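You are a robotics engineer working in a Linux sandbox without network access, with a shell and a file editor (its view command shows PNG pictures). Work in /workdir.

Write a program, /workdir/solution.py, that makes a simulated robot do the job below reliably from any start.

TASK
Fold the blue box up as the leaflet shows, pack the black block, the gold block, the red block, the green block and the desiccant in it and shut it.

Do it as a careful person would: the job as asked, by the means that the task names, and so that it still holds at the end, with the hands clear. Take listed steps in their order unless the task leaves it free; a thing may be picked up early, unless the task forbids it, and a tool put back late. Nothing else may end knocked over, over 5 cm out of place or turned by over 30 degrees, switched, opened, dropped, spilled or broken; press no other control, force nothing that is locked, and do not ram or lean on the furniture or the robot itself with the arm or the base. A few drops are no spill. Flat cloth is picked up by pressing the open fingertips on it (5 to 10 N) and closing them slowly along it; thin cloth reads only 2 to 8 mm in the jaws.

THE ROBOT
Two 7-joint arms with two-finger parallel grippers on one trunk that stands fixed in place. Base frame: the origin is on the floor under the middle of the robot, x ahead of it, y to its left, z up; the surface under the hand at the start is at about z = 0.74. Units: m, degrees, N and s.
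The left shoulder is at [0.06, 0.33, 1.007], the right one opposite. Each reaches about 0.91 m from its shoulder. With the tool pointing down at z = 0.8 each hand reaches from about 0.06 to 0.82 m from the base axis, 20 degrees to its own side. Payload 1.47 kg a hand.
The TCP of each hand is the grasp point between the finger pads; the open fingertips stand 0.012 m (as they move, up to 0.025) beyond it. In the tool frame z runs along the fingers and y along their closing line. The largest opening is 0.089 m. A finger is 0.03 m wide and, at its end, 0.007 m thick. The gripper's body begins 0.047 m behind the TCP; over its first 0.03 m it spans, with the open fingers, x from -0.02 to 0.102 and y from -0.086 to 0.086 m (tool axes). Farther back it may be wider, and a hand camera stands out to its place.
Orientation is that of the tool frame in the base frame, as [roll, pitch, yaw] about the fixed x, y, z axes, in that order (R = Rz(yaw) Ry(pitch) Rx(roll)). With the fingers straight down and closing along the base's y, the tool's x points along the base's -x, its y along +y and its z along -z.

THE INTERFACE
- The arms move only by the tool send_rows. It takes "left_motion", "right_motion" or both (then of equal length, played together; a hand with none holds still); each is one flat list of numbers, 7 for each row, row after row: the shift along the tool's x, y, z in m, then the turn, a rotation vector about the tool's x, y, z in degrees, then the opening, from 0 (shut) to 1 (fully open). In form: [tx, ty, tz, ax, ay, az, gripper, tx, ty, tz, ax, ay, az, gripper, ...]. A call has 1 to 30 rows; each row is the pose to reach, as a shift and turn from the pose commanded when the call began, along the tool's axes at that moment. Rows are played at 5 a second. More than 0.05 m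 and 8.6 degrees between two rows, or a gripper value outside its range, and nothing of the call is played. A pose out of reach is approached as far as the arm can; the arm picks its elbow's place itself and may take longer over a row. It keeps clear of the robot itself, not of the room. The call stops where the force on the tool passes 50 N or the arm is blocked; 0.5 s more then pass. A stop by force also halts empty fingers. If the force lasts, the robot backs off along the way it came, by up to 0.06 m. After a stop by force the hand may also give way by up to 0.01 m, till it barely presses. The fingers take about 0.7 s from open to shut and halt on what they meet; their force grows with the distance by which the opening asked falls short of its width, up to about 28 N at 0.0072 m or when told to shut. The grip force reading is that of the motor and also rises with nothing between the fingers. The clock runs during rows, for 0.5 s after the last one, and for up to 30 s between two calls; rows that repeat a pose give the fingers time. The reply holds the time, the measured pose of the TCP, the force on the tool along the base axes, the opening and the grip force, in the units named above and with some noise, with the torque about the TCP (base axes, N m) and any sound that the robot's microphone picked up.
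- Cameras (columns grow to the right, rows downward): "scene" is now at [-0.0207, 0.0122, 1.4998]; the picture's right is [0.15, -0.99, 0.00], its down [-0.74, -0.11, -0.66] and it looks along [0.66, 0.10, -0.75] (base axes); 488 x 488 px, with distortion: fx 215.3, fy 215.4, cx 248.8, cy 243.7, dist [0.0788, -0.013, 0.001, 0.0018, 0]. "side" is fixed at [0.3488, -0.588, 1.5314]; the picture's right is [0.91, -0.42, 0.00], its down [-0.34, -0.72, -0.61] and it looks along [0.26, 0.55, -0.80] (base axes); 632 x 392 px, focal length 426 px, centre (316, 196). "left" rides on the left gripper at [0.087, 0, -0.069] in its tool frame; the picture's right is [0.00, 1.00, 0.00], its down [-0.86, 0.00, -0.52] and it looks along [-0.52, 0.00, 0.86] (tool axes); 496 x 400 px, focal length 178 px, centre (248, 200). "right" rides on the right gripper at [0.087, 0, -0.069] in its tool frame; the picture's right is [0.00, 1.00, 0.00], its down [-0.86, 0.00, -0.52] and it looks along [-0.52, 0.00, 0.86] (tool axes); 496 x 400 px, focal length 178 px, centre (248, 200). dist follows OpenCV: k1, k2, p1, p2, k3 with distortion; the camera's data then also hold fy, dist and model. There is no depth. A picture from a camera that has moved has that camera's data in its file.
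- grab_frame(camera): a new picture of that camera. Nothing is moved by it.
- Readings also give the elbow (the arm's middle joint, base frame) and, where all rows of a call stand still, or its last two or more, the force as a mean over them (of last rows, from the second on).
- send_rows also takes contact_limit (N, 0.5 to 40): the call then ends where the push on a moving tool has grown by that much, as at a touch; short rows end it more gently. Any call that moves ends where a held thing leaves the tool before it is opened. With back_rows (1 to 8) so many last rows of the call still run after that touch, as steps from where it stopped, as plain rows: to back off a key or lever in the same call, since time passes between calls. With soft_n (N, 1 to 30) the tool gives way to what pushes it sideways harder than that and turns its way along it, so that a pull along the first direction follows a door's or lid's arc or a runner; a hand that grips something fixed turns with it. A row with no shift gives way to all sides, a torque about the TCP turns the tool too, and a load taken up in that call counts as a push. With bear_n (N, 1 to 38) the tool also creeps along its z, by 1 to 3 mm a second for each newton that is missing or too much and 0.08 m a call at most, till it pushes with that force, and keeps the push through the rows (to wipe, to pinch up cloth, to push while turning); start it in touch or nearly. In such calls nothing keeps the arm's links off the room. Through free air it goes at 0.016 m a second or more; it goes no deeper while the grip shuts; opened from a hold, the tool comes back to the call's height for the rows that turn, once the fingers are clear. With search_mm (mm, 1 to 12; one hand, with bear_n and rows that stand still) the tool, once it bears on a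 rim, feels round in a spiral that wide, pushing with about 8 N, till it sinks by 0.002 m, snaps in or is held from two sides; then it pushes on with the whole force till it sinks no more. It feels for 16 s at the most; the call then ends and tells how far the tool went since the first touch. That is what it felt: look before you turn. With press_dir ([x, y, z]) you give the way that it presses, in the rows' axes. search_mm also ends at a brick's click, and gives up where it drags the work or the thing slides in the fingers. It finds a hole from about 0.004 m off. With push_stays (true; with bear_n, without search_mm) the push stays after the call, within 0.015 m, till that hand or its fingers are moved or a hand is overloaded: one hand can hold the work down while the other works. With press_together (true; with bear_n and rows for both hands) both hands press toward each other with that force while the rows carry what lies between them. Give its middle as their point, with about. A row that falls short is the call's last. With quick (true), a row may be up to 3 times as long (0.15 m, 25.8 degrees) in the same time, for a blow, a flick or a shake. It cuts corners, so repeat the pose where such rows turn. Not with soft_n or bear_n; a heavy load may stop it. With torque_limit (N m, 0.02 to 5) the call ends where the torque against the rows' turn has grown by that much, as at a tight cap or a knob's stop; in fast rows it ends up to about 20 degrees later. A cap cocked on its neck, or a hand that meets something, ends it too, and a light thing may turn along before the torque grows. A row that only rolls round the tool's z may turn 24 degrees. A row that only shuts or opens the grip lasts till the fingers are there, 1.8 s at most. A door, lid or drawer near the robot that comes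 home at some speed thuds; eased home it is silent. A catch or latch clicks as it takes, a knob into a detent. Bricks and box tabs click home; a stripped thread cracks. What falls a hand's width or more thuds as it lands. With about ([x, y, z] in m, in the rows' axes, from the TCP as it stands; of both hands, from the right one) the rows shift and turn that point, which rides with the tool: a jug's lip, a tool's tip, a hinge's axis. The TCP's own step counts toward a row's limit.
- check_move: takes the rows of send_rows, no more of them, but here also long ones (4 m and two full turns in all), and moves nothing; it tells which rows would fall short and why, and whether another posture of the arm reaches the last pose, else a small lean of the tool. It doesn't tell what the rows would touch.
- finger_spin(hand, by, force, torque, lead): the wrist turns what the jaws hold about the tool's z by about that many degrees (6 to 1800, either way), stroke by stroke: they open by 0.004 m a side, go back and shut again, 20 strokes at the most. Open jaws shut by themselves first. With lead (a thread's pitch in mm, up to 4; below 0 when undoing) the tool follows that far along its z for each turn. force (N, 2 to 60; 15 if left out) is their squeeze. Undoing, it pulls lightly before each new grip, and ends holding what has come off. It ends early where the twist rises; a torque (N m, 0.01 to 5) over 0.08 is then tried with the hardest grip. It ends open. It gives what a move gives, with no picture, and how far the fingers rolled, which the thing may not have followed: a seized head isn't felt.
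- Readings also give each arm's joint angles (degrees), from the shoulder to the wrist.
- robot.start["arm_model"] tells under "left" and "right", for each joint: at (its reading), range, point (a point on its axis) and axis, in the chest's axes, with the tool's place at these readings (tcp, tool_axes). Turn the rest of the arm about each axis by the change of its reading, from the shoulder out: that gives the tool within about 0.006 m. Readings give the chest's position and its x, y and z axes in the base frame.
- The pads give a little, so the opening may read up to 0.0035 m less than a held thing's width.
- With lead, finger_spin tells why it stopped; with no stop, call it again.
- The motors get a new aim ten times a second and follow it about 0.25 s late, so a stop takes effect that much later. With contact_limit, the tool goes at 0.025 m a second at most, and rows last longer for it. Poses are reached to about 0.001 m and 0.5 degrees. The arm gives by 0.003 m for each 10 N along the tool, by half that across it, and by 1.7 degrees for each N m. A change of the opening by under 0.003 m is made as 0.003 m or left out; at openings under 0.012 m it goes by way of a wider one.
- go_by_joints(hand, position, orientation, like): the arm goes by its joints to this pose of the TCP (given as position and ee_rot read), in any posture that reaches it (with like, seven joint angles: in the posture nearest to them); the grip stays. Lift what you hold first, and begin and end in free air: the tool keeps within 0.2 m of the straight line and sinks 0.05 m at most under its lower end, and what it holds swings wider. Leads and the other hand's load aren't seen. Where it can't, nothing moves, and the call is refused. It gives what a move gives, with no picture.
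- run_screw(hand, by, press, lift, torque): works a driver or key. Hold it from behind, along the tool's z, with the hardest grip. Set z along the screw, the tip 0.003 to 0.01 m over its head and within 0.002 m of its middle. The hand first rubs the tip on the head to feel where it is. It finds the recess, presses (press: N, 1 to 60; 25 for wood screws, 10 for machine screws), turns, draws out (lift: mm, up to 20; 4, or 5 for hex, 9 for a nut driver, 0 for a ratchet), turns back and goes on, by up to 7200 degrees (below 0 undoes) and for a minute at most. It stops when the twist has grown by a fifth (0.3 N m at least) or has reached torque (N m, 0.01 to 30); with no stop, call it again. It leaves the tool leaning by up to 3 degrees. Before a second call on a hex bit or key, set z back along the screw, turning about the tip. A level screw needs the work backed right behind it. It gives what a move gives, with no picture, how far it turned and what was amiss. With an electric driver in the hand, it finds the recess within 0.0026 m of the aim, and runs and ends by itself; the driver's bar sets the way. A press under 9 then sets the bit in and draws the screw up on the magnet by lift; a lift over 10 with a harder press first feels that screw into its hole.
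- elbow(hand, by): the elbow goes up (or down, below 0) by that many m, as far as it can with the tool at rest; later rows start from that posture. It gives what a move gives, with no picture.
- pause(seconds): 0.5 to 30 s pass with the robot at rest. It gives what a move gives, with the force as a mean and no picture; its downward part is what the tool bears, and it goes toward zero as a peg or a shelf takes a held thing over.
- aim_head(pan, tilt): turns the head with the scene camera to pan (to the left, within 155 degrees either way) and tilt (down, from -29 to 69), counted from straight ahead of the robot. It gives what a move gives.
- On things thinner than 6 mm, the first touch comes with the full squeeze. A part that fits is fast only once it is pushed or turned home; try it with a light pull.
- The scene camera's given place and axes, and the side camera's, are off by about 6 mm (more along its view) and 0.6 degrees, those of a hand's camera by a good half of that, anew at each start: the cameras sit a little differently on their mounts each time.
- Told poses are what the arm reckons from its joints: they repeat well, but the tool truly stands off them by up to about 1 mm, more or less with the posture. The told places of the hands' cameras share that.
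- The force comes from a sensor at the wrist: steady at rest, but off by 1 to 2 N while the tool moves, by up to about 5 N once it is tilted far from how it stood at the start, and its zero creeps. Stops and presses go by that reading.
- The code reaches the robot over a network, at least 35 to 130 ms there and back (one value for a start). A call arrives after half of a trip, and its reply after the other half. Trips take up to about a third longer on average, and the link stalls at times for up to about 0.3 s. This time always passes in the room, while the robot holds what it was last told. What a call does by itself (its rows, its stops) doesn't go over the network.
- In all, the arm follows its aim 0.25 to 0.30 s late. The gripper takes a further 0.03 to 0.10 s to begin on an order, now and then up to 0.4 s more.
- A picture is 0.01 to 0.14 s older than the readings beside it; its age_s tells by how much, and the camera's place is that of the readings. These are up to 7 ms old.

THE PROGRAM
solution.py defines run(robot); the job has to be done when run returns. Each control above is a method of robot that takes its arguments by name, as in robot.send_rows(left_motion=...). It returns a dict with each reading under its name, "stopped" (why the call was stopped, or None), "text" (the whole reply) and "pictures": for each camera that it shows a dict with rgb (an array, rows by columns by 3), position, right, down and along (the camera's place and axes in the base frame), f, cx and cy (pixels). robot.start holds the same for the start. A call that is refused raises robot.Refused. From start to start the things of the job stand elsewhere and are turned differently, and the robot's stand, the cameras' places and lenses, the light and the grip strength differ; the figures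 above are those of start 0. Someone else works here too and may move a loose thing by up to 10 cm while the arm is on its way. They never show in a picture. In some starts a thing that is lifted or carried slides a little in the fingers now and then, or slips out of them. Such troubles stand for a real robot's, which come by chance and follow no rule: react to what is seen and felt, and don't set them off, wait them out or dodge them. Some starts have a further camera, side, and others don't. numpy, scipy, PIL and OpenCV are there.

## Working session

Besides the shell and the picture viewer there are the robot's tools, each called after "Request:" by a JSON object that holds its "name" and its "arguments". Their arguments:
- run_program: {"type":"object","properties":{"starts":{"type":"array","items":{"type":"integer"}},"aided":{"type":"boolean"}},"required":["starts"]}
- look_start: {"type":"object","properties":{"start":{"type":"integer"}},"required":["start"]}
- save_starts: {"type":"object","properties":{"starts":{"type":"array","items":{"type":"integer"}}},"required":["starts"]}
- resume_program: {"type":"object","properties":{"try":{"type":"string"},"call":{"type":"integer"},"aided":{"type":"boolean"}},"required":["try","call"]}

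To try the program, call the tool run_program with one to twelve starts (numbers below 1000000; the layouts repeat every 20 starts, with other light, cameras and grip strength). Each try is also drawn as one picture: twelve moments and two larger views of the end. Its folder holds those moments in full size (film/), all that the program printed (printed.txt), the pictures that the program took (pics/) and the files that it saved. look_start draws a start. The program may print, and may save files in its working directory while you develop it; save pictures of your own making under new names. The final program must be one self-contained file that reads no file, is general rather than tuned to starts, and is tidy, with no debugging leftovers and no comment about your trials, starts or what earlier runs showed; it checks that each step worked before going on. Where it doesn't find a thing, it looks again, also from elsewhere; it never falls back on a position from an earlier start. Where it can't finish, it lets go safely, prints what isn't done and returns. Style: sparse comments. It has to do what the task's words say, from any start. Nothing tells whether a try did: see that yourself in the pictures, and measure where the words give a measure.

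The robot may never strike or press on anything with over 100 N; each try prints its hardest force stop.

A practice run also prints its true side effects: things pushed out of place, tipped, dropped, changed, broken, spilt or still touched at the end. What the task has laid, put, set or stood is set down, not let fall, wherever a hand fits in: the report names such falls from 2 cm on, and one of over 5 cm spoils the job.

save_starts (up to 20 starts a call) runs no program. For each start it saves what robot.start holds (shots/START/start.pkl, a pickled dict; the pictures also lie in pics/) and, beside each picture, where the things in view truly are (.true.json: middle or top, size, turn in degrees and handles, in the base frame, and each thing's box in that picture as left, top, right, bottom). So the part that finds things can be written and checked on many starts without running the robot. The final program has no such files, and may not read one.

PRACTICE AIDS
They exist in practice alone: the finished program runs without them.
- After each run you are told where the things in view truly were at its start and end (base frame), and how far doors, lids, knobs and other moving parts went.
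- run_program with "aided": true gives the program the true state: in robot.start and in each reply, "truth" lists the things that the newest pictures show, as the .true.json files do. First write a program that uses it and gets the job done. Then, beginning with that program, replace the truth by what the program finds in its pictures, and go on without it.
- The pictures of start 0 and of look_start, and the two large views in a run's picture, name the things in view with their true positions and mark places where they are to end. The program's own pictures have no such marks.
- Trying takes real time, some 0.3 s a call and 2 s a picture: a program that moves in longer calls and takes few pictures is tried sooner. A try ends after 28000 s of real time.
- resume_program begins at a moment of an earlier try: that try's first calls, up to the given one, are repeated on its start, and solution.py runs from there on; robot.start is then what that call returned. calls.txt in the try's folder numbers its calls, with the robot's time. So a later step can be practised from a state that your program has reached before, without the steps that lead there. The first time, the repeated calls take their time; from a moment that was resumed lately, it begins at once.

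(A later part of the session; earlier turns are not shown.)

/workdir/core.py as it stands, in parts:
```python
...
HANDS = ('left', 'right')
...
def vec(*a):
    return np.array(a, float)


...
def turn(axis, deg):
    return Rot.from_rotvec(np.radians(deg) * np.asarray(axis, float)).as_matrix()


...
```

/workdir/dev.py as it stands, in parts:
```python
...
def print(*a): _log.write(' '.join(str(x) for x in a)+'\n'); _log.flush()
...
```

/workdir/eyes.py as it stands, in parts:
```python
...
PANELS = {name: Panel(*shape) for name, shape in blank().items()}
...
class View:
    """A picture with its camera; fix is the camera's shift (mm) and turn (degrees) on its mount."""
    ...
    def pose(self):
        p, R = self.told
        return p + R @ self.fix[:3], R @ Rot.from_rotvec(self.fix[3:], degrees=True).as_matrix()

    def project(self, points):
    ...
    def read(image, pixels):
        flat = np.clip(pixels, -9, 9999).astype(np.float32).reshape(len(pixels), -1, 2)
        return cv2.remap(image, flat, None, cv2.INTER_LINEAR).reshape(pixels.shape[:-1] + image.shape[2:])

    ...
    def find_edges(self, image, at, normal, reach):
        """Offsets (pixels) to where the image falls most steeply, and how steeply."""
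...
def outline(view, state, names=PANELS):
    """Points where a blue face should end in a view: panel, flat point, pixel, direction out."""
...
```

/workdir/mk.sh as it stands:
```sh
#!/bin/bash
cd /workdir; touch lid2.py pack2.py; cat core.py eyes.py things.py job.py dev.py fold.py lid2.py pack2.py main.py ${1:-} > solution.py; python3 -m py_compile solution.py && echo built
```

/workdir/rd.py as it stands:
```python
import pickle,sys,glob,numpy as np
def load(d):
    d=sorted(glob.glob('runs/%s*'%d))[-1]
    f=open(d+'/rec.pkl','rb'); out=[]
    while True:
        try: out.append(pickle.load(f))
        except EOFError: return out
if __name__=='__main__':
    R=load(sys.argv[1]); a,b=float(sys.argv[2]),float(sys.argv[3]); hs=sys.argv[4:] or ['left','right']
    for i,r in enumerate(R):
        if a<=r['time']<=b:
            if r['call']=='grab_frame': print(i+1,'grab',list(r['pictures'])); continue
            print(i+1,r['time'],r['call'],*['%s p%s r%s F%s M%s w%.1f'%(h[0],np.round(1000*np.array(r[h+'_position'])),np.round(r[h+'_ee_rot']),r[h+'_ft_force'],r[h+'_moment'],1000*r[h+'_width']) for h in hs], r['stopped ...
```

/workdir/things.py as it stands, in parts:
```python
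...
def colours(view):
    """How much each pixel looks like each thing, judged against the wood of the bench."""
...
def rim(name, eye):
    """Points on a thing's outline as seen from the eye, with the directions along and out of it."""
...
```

Request:
{"name": "run_program", "arguments": {"starts": [0,5,6], "aided": true}}

```text
start 0: the program ran to its end; ended at 602 s after 396 calls; force stops 0; side effects: none; picture: runs/057_start0/film.png
truly, at the start (base frame, m): blue box middle [0.521, -0.017, 0.741], turned 147.0 degrees; black block middle [0.739, 0.1, 0.758], turned -96.0 degrees; blue box inside top [0.52, -0.019, 0.743], turned 147.0 degrees; gold block middle [0.771, 0.278, 0.758], turned -31.0 degrees; red block middle [0.743, 0.029, 0.758], turned -79.0 degrees; green block middle [0.738, -0.087, 0.758], turned -122.0 degrees; desiccant middle [0.691, -0.18, 0.754], turned 65.0 degrees; blue box right front ear middle [0.494, 0.135, 0.741], turned to -0.0 degrees (shut 90.0, open 0.0); blue box inner wall middle [0.612, 0.122, 0.741], turned to -0.0 degrees (shut 90.0, open 0.0); blue box wall top middle [0.597, 0.099, 0.741], turned to -0.0 degrees (shut 90.0, open 0.0); blue box front wall middle [0.582, 0.076, 0.741], turned to -0.0 degrees (shut 90.0, open 0.0); blue box lid middle [0.403, -0.199, 0.741], turned to -0.0 degrees (shut 90.0, open 0.0); blue box back wall middle [0.46, -0.111, 0.741], turned to -0.0 degrees (shut 90.0, open 0.0); blue box left lid wing middle [0.481, -0.255, 0.741], turned to 0.0 degrees (shut 90.0, open 0.0); blue box right lid wing middle [0.32, -0.15, 0.741], turned to 0.0 degrees (shut 90.0, open 0.0); blue box lid flap middle [0.347, -0.284, 0.741], turned to 0.0 degrees (shut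 90.0, open 0.0)
truly, at the end (base frame, m): blue box middle [0.522, -0.043, 0.741], turned 178.0 degrees; black block middle [0.561, -0.012, 0.761], turned -91.0 degrees; blue box inside top [0.522, -0.045, 0.743], turned 178.0 degrees; gold block middle [0.771, 0.278, 0.758], turned -31.0 degrees; red block middle [0.743, 0.029, 0.758], turned -79.0 degrees; green block middle [0.738, -0.087, 0.758], turned -122.0 degrees; desiccant middle [0.691, -0.18, 0.754], turned 65.0 degrees; blue box wall top middle [0.525, 0.041, 0.79], turned to 91.1 degrees (shut 90.0, open 0.0); blue box front wall middle [0.525, 0.044, 0.766], turned to 89.4 degrees (shut 90.0, open 0.0); blue box inner wall middle [0.525, 0.037, 0.766], turned to 88.1 degrees (shut 90.0, open 0.0); blue box left front ear middle [0.577, 0.038, 0.766], turned to 89.6 degrees (shut 90.0, open 0.0); blue box lid middle [0.514, -0.26, 0.752], turned to 3.6 degrees (shut 90.0, open 0.0); blue box lid flap middle [0.511, -0.339, 0.78], turned to 87.4 degrees (shut 90.0, open 0.0); blue box right lid wing middle [0.422, -0.258, 0.764], turned to 39.9 degrees (shut 90.0, open 0.0); blue box left lid wing middle [0.605, -0.265, 0.764], turned to 40.1 degrees (shut 90.0, open 0.0); blue box right back ear middle [0.464, -0.122, 0.766], turned to 94.1 degrees (shut 90.0, open 0.0)
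truly, parts that move: blue box right front ear turns from 90 (shut) to 0 (open) degrees: -0 at the start, -27.5 to 144.8 on the way, 89.6 at the end; blue box inner wall turns from 90 (shut) to 0 (open) degrees: -0 at the start, -8.6 to 109 on the way, 88.1 at the end; blue box wall top turns from 90 (shut) to 0 (open) degrees: -0 at the start, -0 to 97.7 on the way, 91.1 at the end; blue box front wall turns from 90 (shut) to 0 (open) degrees: -0 at the start, -0.1 to 90.7 on the way, 89.4 at the end; blue box lid turns from 90 (shut) to 0 (open) degrees: -0 at the start, -0.1 to 13.9 on the way, 3.6 at the end; blue box back wall turns from 90 (shut) to 0 (open) degrees: -0 at the start, -0 to 81 on the way, 2.3 at the end; blue box left lid wing turns from 90 (shut) to 0 (open) degrees: 0 at the start, 0 to 79.6 on the way, 40.1 at the end; blue box right lid wing turns from 90 (shut) to 0 (open) degrees: 0 at the start, 0 to 79.4 on the way, 39.9 at the end

start 5: the program ran to its end; ended at 51 s after 31 calls; force stops 0; side effects: none; picture: runs/057_start5/film.png
truly, at the start (base frame, m): blue box middle [0.476, 0.2, 0.741], turned 166.0 degrees; black block middle [0.64, 0.052, 0.758], turned 158.0 degrees; blue box inside top [0.476, 0.199, 0.743], turned 166.0 degrees; gold block middle [0.628, 0.136, 0.758], turned -95.0 degrees; red block middle [0.659, 0.326, 0.758], turned 67.0 degrees; green block middle [0.644, -0.015, 0.758], turned -90.0 degrees; desiccant middle [0.615, -0.115, 0.754], turned 23.0 degrees; blue box right side middle [0.373, 0.225, 0.741], turned to 0.0 degrees (shut 90.0, open 0.0); blue box right front ear middle [0.399, 0.334, 0.741], turned to -0.0 degrees (shut 90.0, open 0.0); blue box front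 wall middle [0.502, 0.308, 0.741], turned to -0.0 degrees (shut 90.0, open 0.0); blue air plug middle [0.527, -0.506, 0.747], turned 90.0 degrees; green air line middle [0.406, -0.42, 0.743]; blue box right back ear middle [0.347, 0.117, 0.741], turned to 0.0 degrees (shut 90.0, open 0.0); blue box wall top middle [0.509, 0.336, 0.741], turned to -0.0 degrees (shut 90.0, open 0.0); green air plug middle [0.527, -0.444, 0.747], turned 90.0 degrees; blue box inner wall middle [0.515, 0.362, 0.741], turned to 0.0 degrees (shut 90.0, open 0.0)
truly, at the end (base frame, m): blue box middle [0.464, 0.189, 0.741], turned 166.0 degrees; black block middle [0.64, 0.052, 0.758], turned 158.0 degrees; blue box inside top [0.463, 0.187, 0.743], turned 166.0 degrees; gold block middle [0.628, 0.136, 0.758], turned -95.0 degrees; red block middle [0.659, 0.326, 0.758], turned 67.0 degrees; green block middle [0.644, -0.015, 0.758], turned -90.0 degrees; desiccant middle [0.615, -0.115, 0.754], turned 23.0 degrees; blue box back wall middle [0.437, 0.08, 0.742], turned to 0.0 degrees (shut 90.0, open 0.0); blue box left back ear middle [0.54, 0.056, 0.742], turned to 0.3 degrees (shut 90.0, open 0.0); blue box left side middle [0.567, 0.163, 0.742], turned to 0.3 degrees (shut 90.0, open 0.0); blue box right back ear middle [0.334, 0.106, 0.742], turned to 0.2 degrees (shut 90.0, open 0.0); blue box right side middle [0.36, 0.214, 0.742], turned to 0.1 degrees (shut 90.0, open 0.0); blue box lid middle [0.412, -0.023, 0.742], turned to -0.0 degrees (shut 90.0, open 0.0); blue box front wall middle [0.49, 0.297, 0.742], turned to 0.1 degrees (shut 90.0, open 0.0); blue box left lid wing middle [0.505, -0.048, 0.742], turned to 0.0 degrees (shut 90.0, open 0.0); blue box left front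 ear middle [0.593, 0.273, 0.742], turned to 0.0 degrees (shut 90.0, open 0.0)
truly, parts that move: blue box right side turns from 90 (shut) to 0 (open) degrees: 0 at the start, 0 to 0.1 on the way, 0.1 at the end; blue box right front ear turns from 90 (shut) to 0 (open) degrees: -0 at the start, -0 to -0 on the way, -0 at the end; blue box front wall turns from 90 (shut) to 0 (open) degrees: -0 at the start, -0 to 0.2 on the way, 0.1 at the end; blue box right back ear turns from 90 (shut) to 0 (open) degrees: 0 at the start, 0 to 0.2 on the way, 0.2 at the end; blue box wall top turns from 90 (shut) to 0 (open) degrees: -0 at the start, -0 to -0 on the way, 0 at the end; blue box inner wall turns from 90 (shut) to 0 (open) degrees: 0 at the start, 0 to 0 on the way, 0 at the end; blue box left front ear turns from 90 (shut) to 0 (open) degrees: -0 at the start, -0 to -0 on the way, 0 at the end; blue box left side turns from 90 (shut) to 0 (open) degrees: 0 at the start, 0 to 0.3 on the way, 0.3 at the end

start 6: the program ran to its end; ended at 646 s after 432 calls; force stops 0; side effects: none; picture: runs/057_start6/film.png
truly, at the start (base frame, m): blue box middle [0.506, -0.086, 0.741], turned 176.0 degrees; black block middle [0.696, 0.237, 0.758], turned 26.0 degrees; blue box inside top [0.506, -0.088, 0.743], turned 176.0 degrees; gold block middle [0.676, 0.106, 0.758], turned -85.0 degrees; red block middle [0.69, -0.049, 0.758], turned -86.0 degrees; green block middle [0.673, -0.13, 0.758], turned 65.0 degrees; desiccant middle [0.663, -0.277, 0.754], turned 104.0 degrees; blue box right back ear middle [0.393, -0.19, 0.741], turned to 0.0 degrees (shut 90.0, open 0.0); folded orange shirt middle [0.525, 0.538, 0.769], turned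 -89.0 degrees; blue box right lid wing middle [0.396, -0.3, 0.741], turned to 0.0 degrees (shut 90.0, open 0.0); blue box back wall middle [0.499, -0.197, 0.741], turned to -0.0 degrees (shut 90.0, open 0.0); folded orange shirt middle [0.532, 0.541, 0.749], turned -91.0 degrees; blue box lid middle [0.492, -0.303, 0.741], turned to 0.0 degrees (shut 90.0, open 0.0); blue box right side middle [0.401, -0.079, 0.741], turned to 0.0 degrees (shut 90.0, open 0.0); blue box lid flap middle [0.485, -0.404, 0.741], turned to 0.0 degrees (shut 90.0, open 0.0); blue box left back ear middle [0.605, -0.204, 0.741], turned to 0.0 degrees (shut 90.0, open 0.0)
truly, at the end (base frame, m): blue box middle [0.493, -0.086, 0.741], turned 177.0 degrees; black block middle [0.537, -0.056, 0.761], turned -2.0 degrees; blue box inside top [0.493, -0.088, 0.743], turned 177.0 degrees; gold block middle [0.676, 0.106, 0.758], turned -85.0 degrees; red block middle [0.69, -0.049, 0.758], turned -86.0 degrees; green block middle [0.673, -0.13, 0.758], turned 65.0 degrees; desiccant middle [0.663, -0.277, 0.754], turned 104.0 degrees; blue box wall top middle [0.497, -0.003, 0.79], turned to 93.6 degrees (shut 90.0, open 0.0); blue box front wall middle [0.497, 0.0, 0.766], turned to 89.4 degrees (shut 90.0, open 0.0); blue box inner wall middle [0.497, -0.007, 0.766], turned to 85.6 degrees (shut 90.0, open 0.0); blue box left front ear middle [0.549, -0.006, 0.766], turned to 89.6 degrees (shut 90.0, open 0.0); blue box lid middle [0.483, -0.303, 0.752], turned to 3.7 degrees (shut 90.0, open 0.0); blue box lid flap middle [0.48, -0.382, 0.781], turned to 88.6 degrees (shut 90.0, open 0.0); blue box right lid wing middle [0.392, -0.301, 0.765], turned to 40.1 degrees (shut 90.0, open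 0.0); blue box left lid wing middle [0.575, -0.309, 0.765], turned to 39.6 degrees (shut 90.0, open 0.0); blue box right back ear middle [0.436, -0.166, 0.766], turned to 91.9 degrees (shut 90.0, open 0.0)
truly, parts that move: blue box right back ear turns from 90 (shut) to 0 (open) degrees: 0 at the start, -46.5 to 161 on the way, 91.9 at the end; blue box right lid wing turns from 90 (shut) to 0 (open) degrees: 0 at the start, 0 to 80 on the way, 40.1 at the end; blue box back wall turns from 90 (shut) to 0 (open) degrees: -0 at the start, -0 to 79.1 on the way, 2.5 at the end; blue box lid turns from 90 (shut) to 0 (open) degrees: 0 at the start, -0.2 to 14.7 on the way, 3.7 at the end; blue box right side turns from 90 (shut) to 0 (open) degrees: 0 at the start, 0 to 151.3 on the way, 89.9 at the end; blue box lid flap turns from 90 (shut) to 0 (open) degrees: 0 at the start, -5 to 152.9 on the way, 88.6 at the end; blue box left back ear turns from 90 (shut) to 0 (open) degrees: 0 at the start, -55.2 to 163.9 on the way, 93.6 at the end; blue box left lid wing turns from 90 (shut) to 0 (open) degrees: 0 at the start, -0.2 to 79.4 on the way, 39.6 at the end
```

```bash
cd /workdir; for d in $(ls -d runs/* | tail -3); do echo $d; grep -v "  floor\|   lift" $d/log.txt; tail -3 $d/printed.txt; done
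```

```text
runs/057_start0
  6.3 unwind left [123 -38 -91] [-4.0 8.4 0.7 109 -0.3 63 -93]
 11.6 unwind right [81 -28 -49] [-4.3 7.0 1.0 103 -0.1 70 -93]
 24.9 survey 0.93 [-2.0 0.8 4.3 -0.3 -0.3 -0.0] [-2.7 -1.6 -3.4 0.1 0.2 -0.2]
    black 0.75 [741 99] [2.3 -0.6 1.1]
    gold  0.94 [770 276] [-0.8 -1.7 -0.1]
    red b 0.94 [743 29] [-0.5 -0.1 -2.3]
    green 0.81 [739 -87] [0.5 -0.1 -1.9]
    desic 0.98 [691 -180] [0.2 -0.2 0.0]
 24.9 STEP folding the near side call 16 real 34 cpu 4
 33.8  box [521 -18.9 -33] 0.79 [0.4 -1.9 0.1]
 43.7  box [520 -19.3 -33] 0.74 [-0.0 -2.3 0.2]
 74.3   over l[-31 -0.9 28] F[-8.8 0.8 10.8] w33 FS=0 NS=144
 90.4  box [526 -17.2 -33] 0.74 [-0.0 -0.2 -0.2] NS=86/ NFE=-14/-11 NBE=-13/-11
 90.4 room [526 -17.2 -33] 59.3 [518 -37 0.0] 0.4 edge 368.0
 96.2 unwind right [8.2 -12.3 14.8] [-2.6 9.9 -0.8 111 0.1 59 29]
100.5  box [526 -18.5 -33] 0.84 [-0.2 -1.5 -0.0]
108.3   slid r[-49 -91 21] F[0.1 0.1 0.2] w3
114.4  box [517 -36 0.1] 0.92 [0.5 -0.5 0.1]
114.4 room [517 -36 0.1] 0.0 [518 -36 0.0] 0.0 edge 368.0
114.4 STEP folding the far side call 74 real 190 cpu 7
123.7  box [517 -36 0.2] 0.93 [0.6 -0.5 0.2]
133.4  box [520 -39 0.0] 0.75 [0.3 -0.3 0.0]
166.5   over r[34 0.9 23] F[7.5 0.1 11.4] w33 FS=148 NS=84
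182.5  box [516 -40 -1.6] 0.87 [-0.1 -0.8 0.4] FS=89/ FFE=-26/-24 FBE=-25/-24
182.5 STEP folding the front ears call 122 real 306 cpu 7
191.1  box [517 -40 -1.2] 0.81 [0.5 -1.0 0.8]
197.8  box [516 -41 -1.5] 0.76 [0.5 -1.9 0.5]
208.0   over l[-47 63 12.3] F[0.7 -0.6 0.2] w0 NFE=145
221.3   over l[45 63 11.5] F[-0.3 0.3 0.5] w0 FFE=140
230.2  box [517 -41 -2.0] 0.84 [-0.3 -1.0 0.0] FFE=81/79 NS=80/ NFE=84/82
230.2 STEP folding the back ears call 152 real 382 cpu 8
233.7  box [517 -40 -2.0] 0.79 [-0.4 -0.5 -0.0]
243.6  box [517 -40 -1.7] 0.87 [-0.5 0.4 0.3]
253.8   over r[-57 -53 12.0] F[0.6 -0.1 -0.1] w0 NBE=165
267.9   over r[56 -53 11.3] F[-0.5 0.1 0.3] w0 FBE=162
276.6  box [518 -41 -2.0] 0.83 [-0.1 0.0 -0.0] FBE=93/92 NBE=95/94
276.6 STEP rolling the front wall call 184 real 477 cpu 9
283.7 unwind left [-107 -17.5 131] [-3.2 9.8 -0.2 111 0.1 59 -5.4]
286.5  box [519 -41 -1.8] 0.75 [0.5 0.2 0.2]
295.1  box [519 -39 -1.9] 0.68 [0.3 -0.5 0.1]
323.7   grip l[1.0 136 31] F[0.7 3.1 2.0] w3 FW=1 WT=80 IW=9
330.4   up l[0.6 86 80] F[-2.5 3.2 8.7] w3 FW=88 WT=11 IW=-9
345.3   roll165 l[-0.0 73 56] F[-0.7 0.6 2.6] w46 FW=84 WT=69 IW=8
348.2   roll195 l[0.4 66 39] F[-1.3 0.7 4.1] w47 FW=91 WT=86 IW=13
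   !! 351.5 ['stopped in row 3 (left hand): the held thing left the tool; the commanded pose is now the measured one']
352.3   roll225 l[0.8 70 28] F[-0.1 -0.1 4.8] w36 FW=90 WT=98 IW=31
357.7   pinch l[0.6 84 8.2] F[0.3 1.4 2.6] w9 FW=90 WT=71 IW=109
   !! 362.0 ['heard: click, click']
365.1   seat l[0.6 79 52] F[-9.4 4.5 23] w0 FW=91 WT=91 IW=88
373.0  box [517 -39 -1.3] 0.68 [-2.7 0.2 0.7] FW=90/89 WT=94/91 IW=86/88 FS=91/ FFE=90/90 NS=91/ NFE=90/90
373.0 STEP raising the back wall call 249 real 655 cpu 10
377.1  box [520 -40 -2.1] 0.80 [-0.1 -1.0 -0.1]
386.8  box [521 -41 -2.0] 0.87 [-0.5 -1.1 0.0]
409.1  box [521 -41 -2.0] 0.82 [-0.4 -0.6 0.0] lid=7/
419.3   grip r[-0.2 -233 187] F[-2.2 -2.1 1.4] w3 flap=-5
427.1   up r[-0.1 -30 233] F[1.1 -1.1 -0.4] w3 BW=81 flap=-4
441.3  box [518 -40 -1.3] 0.72 [-3.3 -0.2 0.7] BW=37/ lid=11/14 flap=5/-1 NS=92/
441.3 STEP bending the far wing call 293 real 803 cpu 13
447.3  box [520 -41 -2.3] 0.74 [-0.6 -0.9 -0.3] flap=4/-1 FS=87/90
457.4  box [522 -43 -2.0] 0.66 [0.7 -1.5 -0.0] FS=91/90
464.4   grip r[109 -203 122] F[0.9 -1.6 1.8] w3 FW=0
472.4   up r[84 -179 141] F[-0.4 -0.3 0.7] w3 flap=-1 FW=80
486.4  box [520 -41 -1.6] 0.73 [-1.0 -0.1 0.4] flap=3/-1 FW=39/40
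486.4 STEP bending the near wing call 321 real 886 cpu 14
491.6  box [520 -42 -1.8] 0.82 [-1.2 -0.8 0.2] FS=89/90
499.9  box [521 -43 -1.9] 0.79 [-1.0 -0.9 0.1]
505.9   grip r[-108 -208 115] F[-0.4 0.1 0.2] w3 NW=0
514.0   up r[-83 -185 136] F[0.1 0.4 -0.4] w3 flap=-1 NW=79
527.5  box [520 -42 -1.8] 0.76 [-0.6 0.2 0.2] NW=42/40
527.5 STEP bending the flap call 347 real 963 cpu 16
532.7  box [520 -43 -2.0] 0.72 [-1.1 -0.6 0.0]
540.8  box [519 -44 -2.0] 0.71 [-2.9 -1.2 -0.0] FS=87/90
546.1   grip r[-0.4 -263 160] F[-1.4 -1.5 1.4] w3 flap=2
552.8   over r[-0.1 -259 18.6] F[0.3 -2.2 2.6] w32 FS=90 NS=89 flap=150
567.0  box [519 -43 -1.3] 0.75 [-3.4 0.4 0.7] BW=0/ lid=6/4 flap=87/87 FS=90/ NW=44/40
567.0 STEP packing the black block call 373 real 1031 cpu 17
567.0   plan left [9.0 -3.6 15.0 18.0 6.0 8.0 58]
    black 0.78 [740 99] [1.3 -0.9 -0.1]
    black 0.64 [741 99] [1.6 -1.2 -0.3]
580.3   grip l[222 146 16.9] F[0.5 -0.1 0.1] w42
585.3   carried l[40 31 79] F[0.3 -0.1 -4.2] w42
593.2   down l[47 32 19.9] F[1.5 1.1 5.3] w42
    black 0.39 [550 -12.1] [-10.9 -0.1 -0.0]
    black 0.44 [574 -12.9] [12.8 -0.9 -0.1]
601.4  box [519 -43 -1.5] 0.72 [-2.6 0.2 0.5]
Not done: dev
runs/057_start5
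  5.8 unwind left [67 -39 -39] [-3.8 6.2 0.4 99 -0.1 74 -93]
   !! 9.5 ['right hand out of reach, approached as far as the arm can: row 11 (row 11: joint 7 at its end (1 is at the shoulder); short by 0.017 m and 8.0 degrees)']
 16.4 unwind right [-48 -15.9 15.0] [-4.1 6.1 0.7 98 0.0 76 -93]
 30.1 survey 0.92 [-1.6 -3.1 -5.0 0.0 -0.2 0.4] [-5.6 -0.0 4.4 0.1 0.4 -0.2]
    black 0.58 [641 51] [1.2 -0.9 -0.3]
    gold  0.81 [628 135] [-0.4 -1.1 0.4]
    red b 0.90 [659 324] [0.1 -1.9 -0.8]
    green 0.73 [645 -15.8] [0.8 -0.8 -0.4]
    desic 0.99 [615 -116] [-0.2 -0.8 -0.0]
 30.1 STEP folding the near side call 16 real 40 cpu 4
 38.6  box [475 199 -13.6] 0.77 [-0.8 -0.7 0.4]
 48.7  box [473 201 -13.3] 0.52 [0.4 -0.6 -0.3]
folding the near side: the box is not as expected
Not done: dev
runs/057_start6
  5.9 unwind right [77 -38 -45] [-6.7 6.5 3.5 101 -0.3 72 -93]
   !! 11.5 ['left hand out of reach, approached as far as the arm can: row 15 (row 15: joint 7 at its end (1 is at the shoulder); short by 0.034 m and 1.0 degrees)']
   !! 14.4 ['left hand out of reach, approached as far as the arm can: row 2 (row 2: joint 7 at its end (1 is at the shoulder); short by 0.021 m and 7.0 degrees)']
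 20.4 unwind left [-109 -88 56] [-7.4 8.0 4.3 108 -0.6 64 -93]
 28.3 survey 0.88 [-0.9 -3.8 2.2 -0.0 -0.3 -0.1] [0.8 -0.8 -2.3 0.2 0.3 0.0]
    black 0.72 [698 237] [2.0 0.2 2.3]
    gold  0.95 [678 106] [2.0 -0.1 -0.3]
    red b 0.93 [690 -48] [0.5 0.7 0.3]
    green 0.72 [674 -130] [1.1 0.5 0.2]
    desic 0.92 [663 -277] [0.1 -0.2 -0.0]
 28.3 STEP folding the near side call 16 real 37 cpu 4
 36.4  box [508 -87 -4.1] 0.77 [1.7 -1.3 -0.1]
 46.1  box [508 -87 -4.2] 0.62 [2.0 -0.8 -0.2]
 79.6   over r[-33 0.2 26] F[-7.3 -2.4 12.7] w32 FS=0 NS=148
 95.9  box [508 -87 -3.5] 0.85 [1.2 -1.0 -0.5] NS=87/ NFE=-23/-22 NBE=-23/-22
 95.9 room [508 -87 -3.5] 24.0 [490 -77 0.0] 0.4 edge 320.0
100.7  box [508 -86 -3.3] 0.70 [0.8 -0.5 -0.3]
107.5   slid r[-98 -27 21] F[0.1 0.2 -0.2] w3
112.9  box [491 -77 -0.2] 0.86 [0.8 -0.3 -0.2]
112.9 room [491 -77 -0.2] 0.1 [490 -77 0.0] 0.0 edge 320.0
112.9 STEP folding the far side call 74 real 187 cpu 7
123.0  box [491 -78 -0.1] 0.77 [0.8 -0.9 -0.1]
133.0  box [491 -78 -0.1] 0.71 [0.8 -1.3 -0.1]
166.0   over r[34 1.3 22] F[7.3 -0.6 11.4] w33 FS=148 NS=88
182.2  box [488 -79 -1.6] 0.78 [0.8 -0.7 -0.6] FS=90/ FFE=-27/-25 FBE=-26/-25
182.2 STEP folding the front ears call 122 real 303 cpu 8
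190.7  box [487 -79 -1.5] 0.80 [-0.2 -0.8 -0.5]
197.4  box [488 -79 -1.5] 0.70 [0.7 -0.6 -0.5]
208.0   over l[-46 64 12.3] F[0.9 0.7 0.4] w0 NFE=143
222.8   over l[46 64 12.2] F[-0.0 0.2 0.7] w0 FFE=139
231.7  box [489 -79 -2.1] 0.85 [0.4 -0.2 -0.1] FFE=80/80 NS=84/ NFE=85/81
231.7 STEP folding the back ears call 152 real 381 cpu 9
235.3  box [489 -79 -2.2] 0.78 [0.4 -0.5 -0.2]
245.1  box [490 -80 -2.1] 0.76 [1.1 -0.8 -0.1]
255.7   over r[-56 -52 12.7] F[0.8 0.3 0.3] w0 NBE=161
268.9   over r[55 -52 12.4] F[-0.7 0.1 0.7] w0 FBE=164
277.7  box [489 -79 -2.2] 0.82 [1.4 -1.0 -0.2] FBE=96/94 NFE=86/81 NBE=96/92
277.7 STEP rolling the front wall call 184 real 473 cpu 10
284.9 unwind left [-103 -16.4 132] [-4.0 9.8 0.6 111 -0.1 59 -5.3]
287.5  box [489 -78 -2.1] 0.73 [0.9 -0.4 -0.1] NFE=82/81 NBE=97/92
297.3  box [489 -78 -2.2] 0.68 [1.2 0.3 -0.2] NBE=97/92
326.0   grip l[0.9 136 31] F[-0.2 3.1 1.7] w3 FW=1 WT=81 IW=8
332.7   up l[0.4 85 79] F[-3.1 3.6 8.3] w3 FW=89 WT=10 IW=-9
346.3   roll165 l[-0.2 73 56] F[-1.1 0.4 2.6] w47 FW=81 WT=72 IW=9
348.7   roll195 l[-0.0 67 38] F[-0.0 0.3 2.3] w48 FW=87 WT=91 IW=11
351.2   roll225 l[0.3 70 29] F[-0.8 -0.3 4.3] w38 FW=88 WT=97 IW=30
355.8   pinch l[-0.7 83 8.2] F[-3.6 0.1 2.9] w9 FW=90 WT=72 IW=109
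   !! 360.1 ['heard: click, click']
363.1   seat l[0.9 78 51] F[-7.4 5.0 22] w0 FW=91 WT=94 IW=85
370.7  box [485 -77 -1.5] 0.67 [-2.9 0.7 0.5] FW=90/89 WT=94/94 IW=86/85 FS=91/ FFE=90/90 NS=94/ NFE=90/90 NBE=93/92
370.7 STEP raising the back wall call 249 real 645 cpu 11
374.8  box [488 -78 -2.4] 0.78 [0.5 0.3 -0.4] NS=91/90
383.9  box [490 -80 -2.4] 0.82 [0.0 0.2 -0.4]
406.1  box [490 -80 -2.5] 0.81 [0.1 0.0 -0.5] lid=7/ FS=87/90
416.3   grip r[-0.3 -232 186] F[-0.7 -1.9 1.0] w3 flap=-5
424.2   up r[-0.0 -29 232] F[-2.7 -0.6 0.2] w3 BW=79 flap=-5
437.8  box [487 -79 -1.5] 0.65 [-2.8 0.9 0.5] BW=37/ lid=11/15 flap=3/-1 FFE=86/90 NS=94/
437.8 STEP bending the far wing call 291 real 788 cpu 15
444.4 unwind right [-7.9 -8.7 16.5] [-3.7 8.6 0.4 109 -0.2 62 -0.6]
448.0  box [490 -79 -2.4] 0.72 [0.1 0.8 -0.4] flap=3/-1 FS=86/90 FBE=95/
458.2  box [493 -84 -2.7] 0.61 [0.7 -0.1 -0.7] FS=87/90 FFE=83/90
464.5   grip r[107 -209 114] F[-2.0 -1.5 0.7] w3 FW=-0
472.6   up r[82 -186 136] F[1.0 -2.3 1.5] w3 flap=-1 FW=79
485.8  box [492 -84 -2.6] 0.69 [0.3 -0.7 0.4] FFE=86/90 FW=39/40
485.8 STEP bending the near wing call 321 real 876 cpu 17
491.7 unwind right [-8.9 -8.5 17.0] [-4.6 9.0 1.4 109 -0.3 62 -40]
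494.5  box [491 -82 -2.3] 0.76 [-1.1 0.7 0.7]
504.9  box [494 -86 -2.7] 0.69 [1.0 -1.2 0.3] FFE=84/90
511.3   grip r[-109 -209 115] F[2.2 -1.7 1.6] w3 NW=0
519.4   up r[-84 -186 136] F[-0.4 -1.5 1.3] w3 flap=-1 NW=80
532.6  box [493 -84 -2.5] 0.72 [-0.3 0.6 0.5] NW=40/40
532.6 STEP bending the flap call 351 real 966 cpu 19
537.3 unwind right [-10.8 -8.1 18.4] [-2.2 9.1 -1.3 109 0.3 62 39]
540.1  box [492 -84 -2.6] 0.72 [-0.6 0.5 0.4]
550.5  box [491 -87 -2.3] 0.60 [-1.7 -0.6 0.7] FS=86/90 FFE=86/90 NS=94/90
556.3   grip r[-0.9 -259 164] F[0.5 -2.5 1.8] w3 flap=-1
563.7   over r[-0.5 -259 18.0] F[-0.7 -2.6 2.4] w31 FS=90 NS=90 flap=152
577.4  box [493 -85 -2.2] 0.71 [-0.1 0.6 0.8] BW=1/ lid=6/4 flap=87/89
577.4 STEP packing the black block call 381 real 1052 cpu 21
577.4   plan left [9.2 30 15.0 26 6.0 8.0 83]
    black 0.61 [697 238] [1.1 0.5 -1.0]
    black 0.56 [696 237] [-0.1 0.3 -0.4]
    black 0.56 [697 238] [1.2 0.9 -0.4]
585.8   plan left [9.2 28 15.0 26 6.0 8.0 83]
    black 0.61 [695 237] [-0.5 -0.0 -0.0]
    black 0.58 [694 236] [-2.2 -0.8 0.4]
    black 0.31 [709 243] [13.0 6.3 -1.9]
    black 0.58 [697 238] [1.0 0.5 2.5]
596.0   plan left [9.2 31 15.0 26 6.0 8.0 83]
    black 0.69 [698 238] [1.7 1.2 0.4]
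    black 0.58 [696 237] [-0.4 0.4 -0.2]
    black 0.53 [697 238] [1.3 1.5 -1.3]
602.8   plan left [9.2 27 15.0 26 6.0 8.0 83]
    black 0.56 [698 238] [2.1 1.0 -0.7]
    black 0.64 [698 238] [2.0 1.0 -0.8]
609.1   plan left [9.2 27 15.0 26 6.0 8.0 83]
    black 0.61 [695 237] [-1.0 -0.0 -1.1]
    black 0.61 [696 237] [-0.1 0.2 0.6]
621.7   grip l[193 332 16.3] F[-0.2 -0.0 -4.6] w42
628.2   carried l[41 30 78] F[0.0 -0.3 -4.3] w42
637.3   down l[47 31 17.1] F[-1.0 0.5 5.9] w42
    black 0.33 [545 -55] [7.7 0.6 -0.7]
    black 0.44 [549 -55] [12.1 0.6 1.3]
646.1  box [494 -86 -2.3] 0.70 [0.6 0.0 0.7]
Not done: dev
```

```bash
cd /workdir && cat > t_common.py <<'E'
import json,glob,pickle,time,sys
exec(open('core.py').read()+open('eyes.py').read()+open('things.py').read())
from rd import load
FLAT={**{n:0. for n in PANELS},'x':480.,'y':0.,'z':740.,'yaw':0.}
def fm(a): return '['+' '.join('%.0f' % x if abs(x) >= 20 else '%.1f' % x for x in a)+']'
def grabs(d,a=0,b=1e9):
    R=load(d); out=[]; T={}
    for i,r in enumerate(R):
        T={**T,**r['T']}
        if r['call']=='grab_frame' and a<=r['time']<=b:
            n=list(r['pictures'])[0]
            v=View(n,r['pictures'][n],r['w'][HANDS.index(n)] if n in HANDS else 0,R[-1]['fix'].get(n,np.zeros(6)),R[-1]['wood'].get(n))
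            v.before=r['box']; v.after=next((q['box'] for q in R[i:] if q['call']!='grab_frame'),r['box']); v.T=T; v.t=r['time']; v.raw=r['pictures'][n]['rgb']
            out.append(v)
    return out
def draw(v,state=None,k=2,items=()):
    im=cv2.resize((v.raw*(0.6+0.4*v.free[...,None]))[...,::-1].astype('u1'),None,fx=k,fy=k,interpolation=cv2.INTER_CUBIC)
    dot=lambda p,c: cv2.circle(im,tuple(np.int32((p+.5)*k*8-4)),10,c,-1,cv2.LINE_AA,3)
    if state:
        i,f,at,normal=outline(v,state)
        off,fall=v.find_edges(v.tone,at,normal,2)
        for p,o,fl,n in zip(at,off,fall,normal): dot(p,(0,255,0) if fl>16 and abs(o)<1 else (0,255,255) if fl>16 else (0,0,255))
    for n,place,yaw in items:
        R=turn(Z,yaw); pts=rim(n,(v.pose()[0]-place)@R)[0]
        for p in v.project(pts@R.T+place): dot(p,(255,0,255))
    cv2.putText(im,'%s %.0f'%(v.name,v.t),(5,20),0,0.6,(0,0,255),2)
    return im
def sheet(ims,cols,out='v/a.png'):
    while len(ims)%cols: ims.append(ims[0]*0)
    cv2.imwrite(out,np.vstack([np.hstack(ims[r:r+cols]) for r in range(0,len(ims),cols)]))
E
cat > t4.py <<'E'
from t_common import *
vs=grabs('057_start5',48,49)+grabs('057_start6',370,371)
sheet([draw(v,v.after,1.6) for v in vs],2)
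E
python3 t4.py
```

```text
(no output)
```

View /workdir/v/a.png

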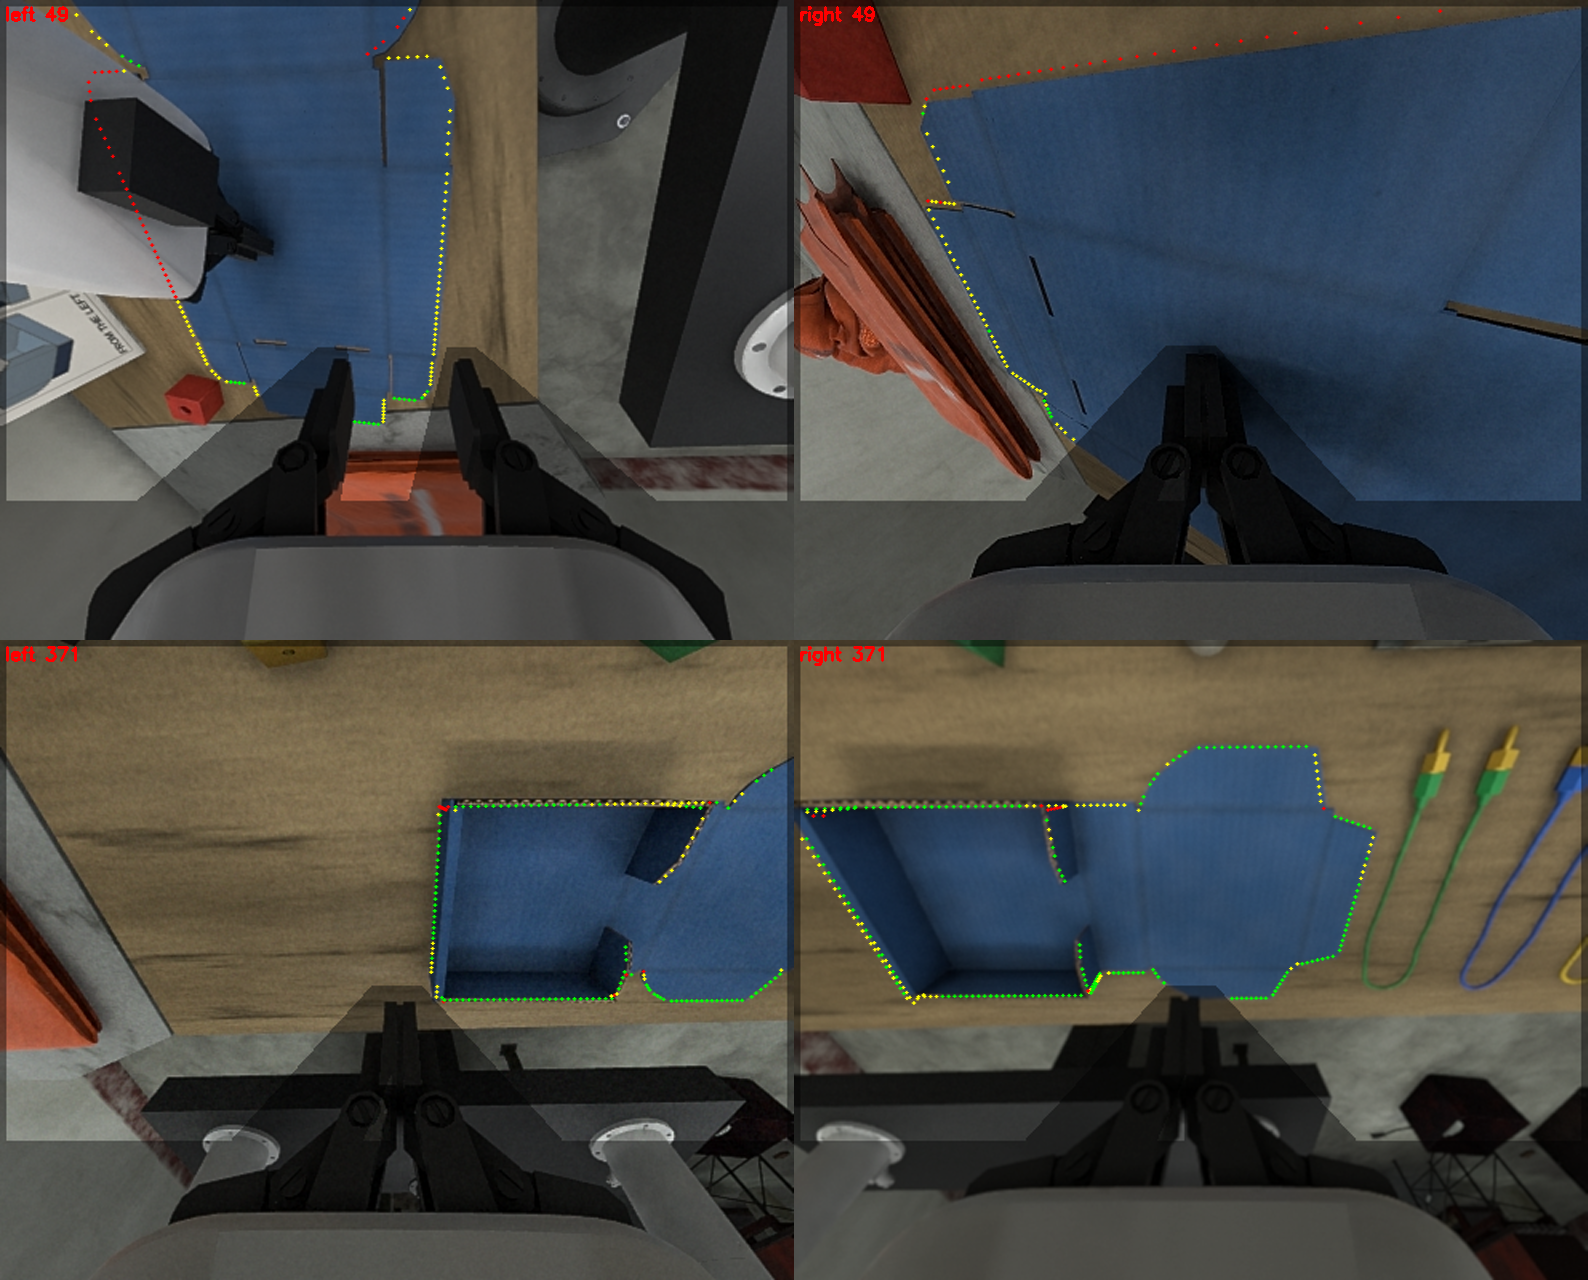

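```bash
cd /workdir && cat > t4.py <<'E'
from t_common import *
vs=grabs('057_start6',580,587)[:2]+grabs('057_start6',638,643)[:1]+grabs('057_start0',570,598)[1:3]
ims=[]
for v in vs:
    t=v.T['black block']; p=vec(*t['centre'])*1000-Z*18
    k=colours(v)['black block']
    a=draw(v,None,1,[('black block',p,t['yaw'])])
    ims+=[a,cv2.cvtColor((k*255).astype('u1'),cv2.COLOR_GRAY2BGR)]
    print(v.wood)
sheet(ims,4)
E
python3 t4.py
```

```text
[119.86865 104.04816  74.69413]
[119.86865 104.04816  74.69413]
[119.86865 104.04816  74.69413]
[133.1161   115.290596  81.02632 ]
[133.1161   115.290596  81.02632 ]
```

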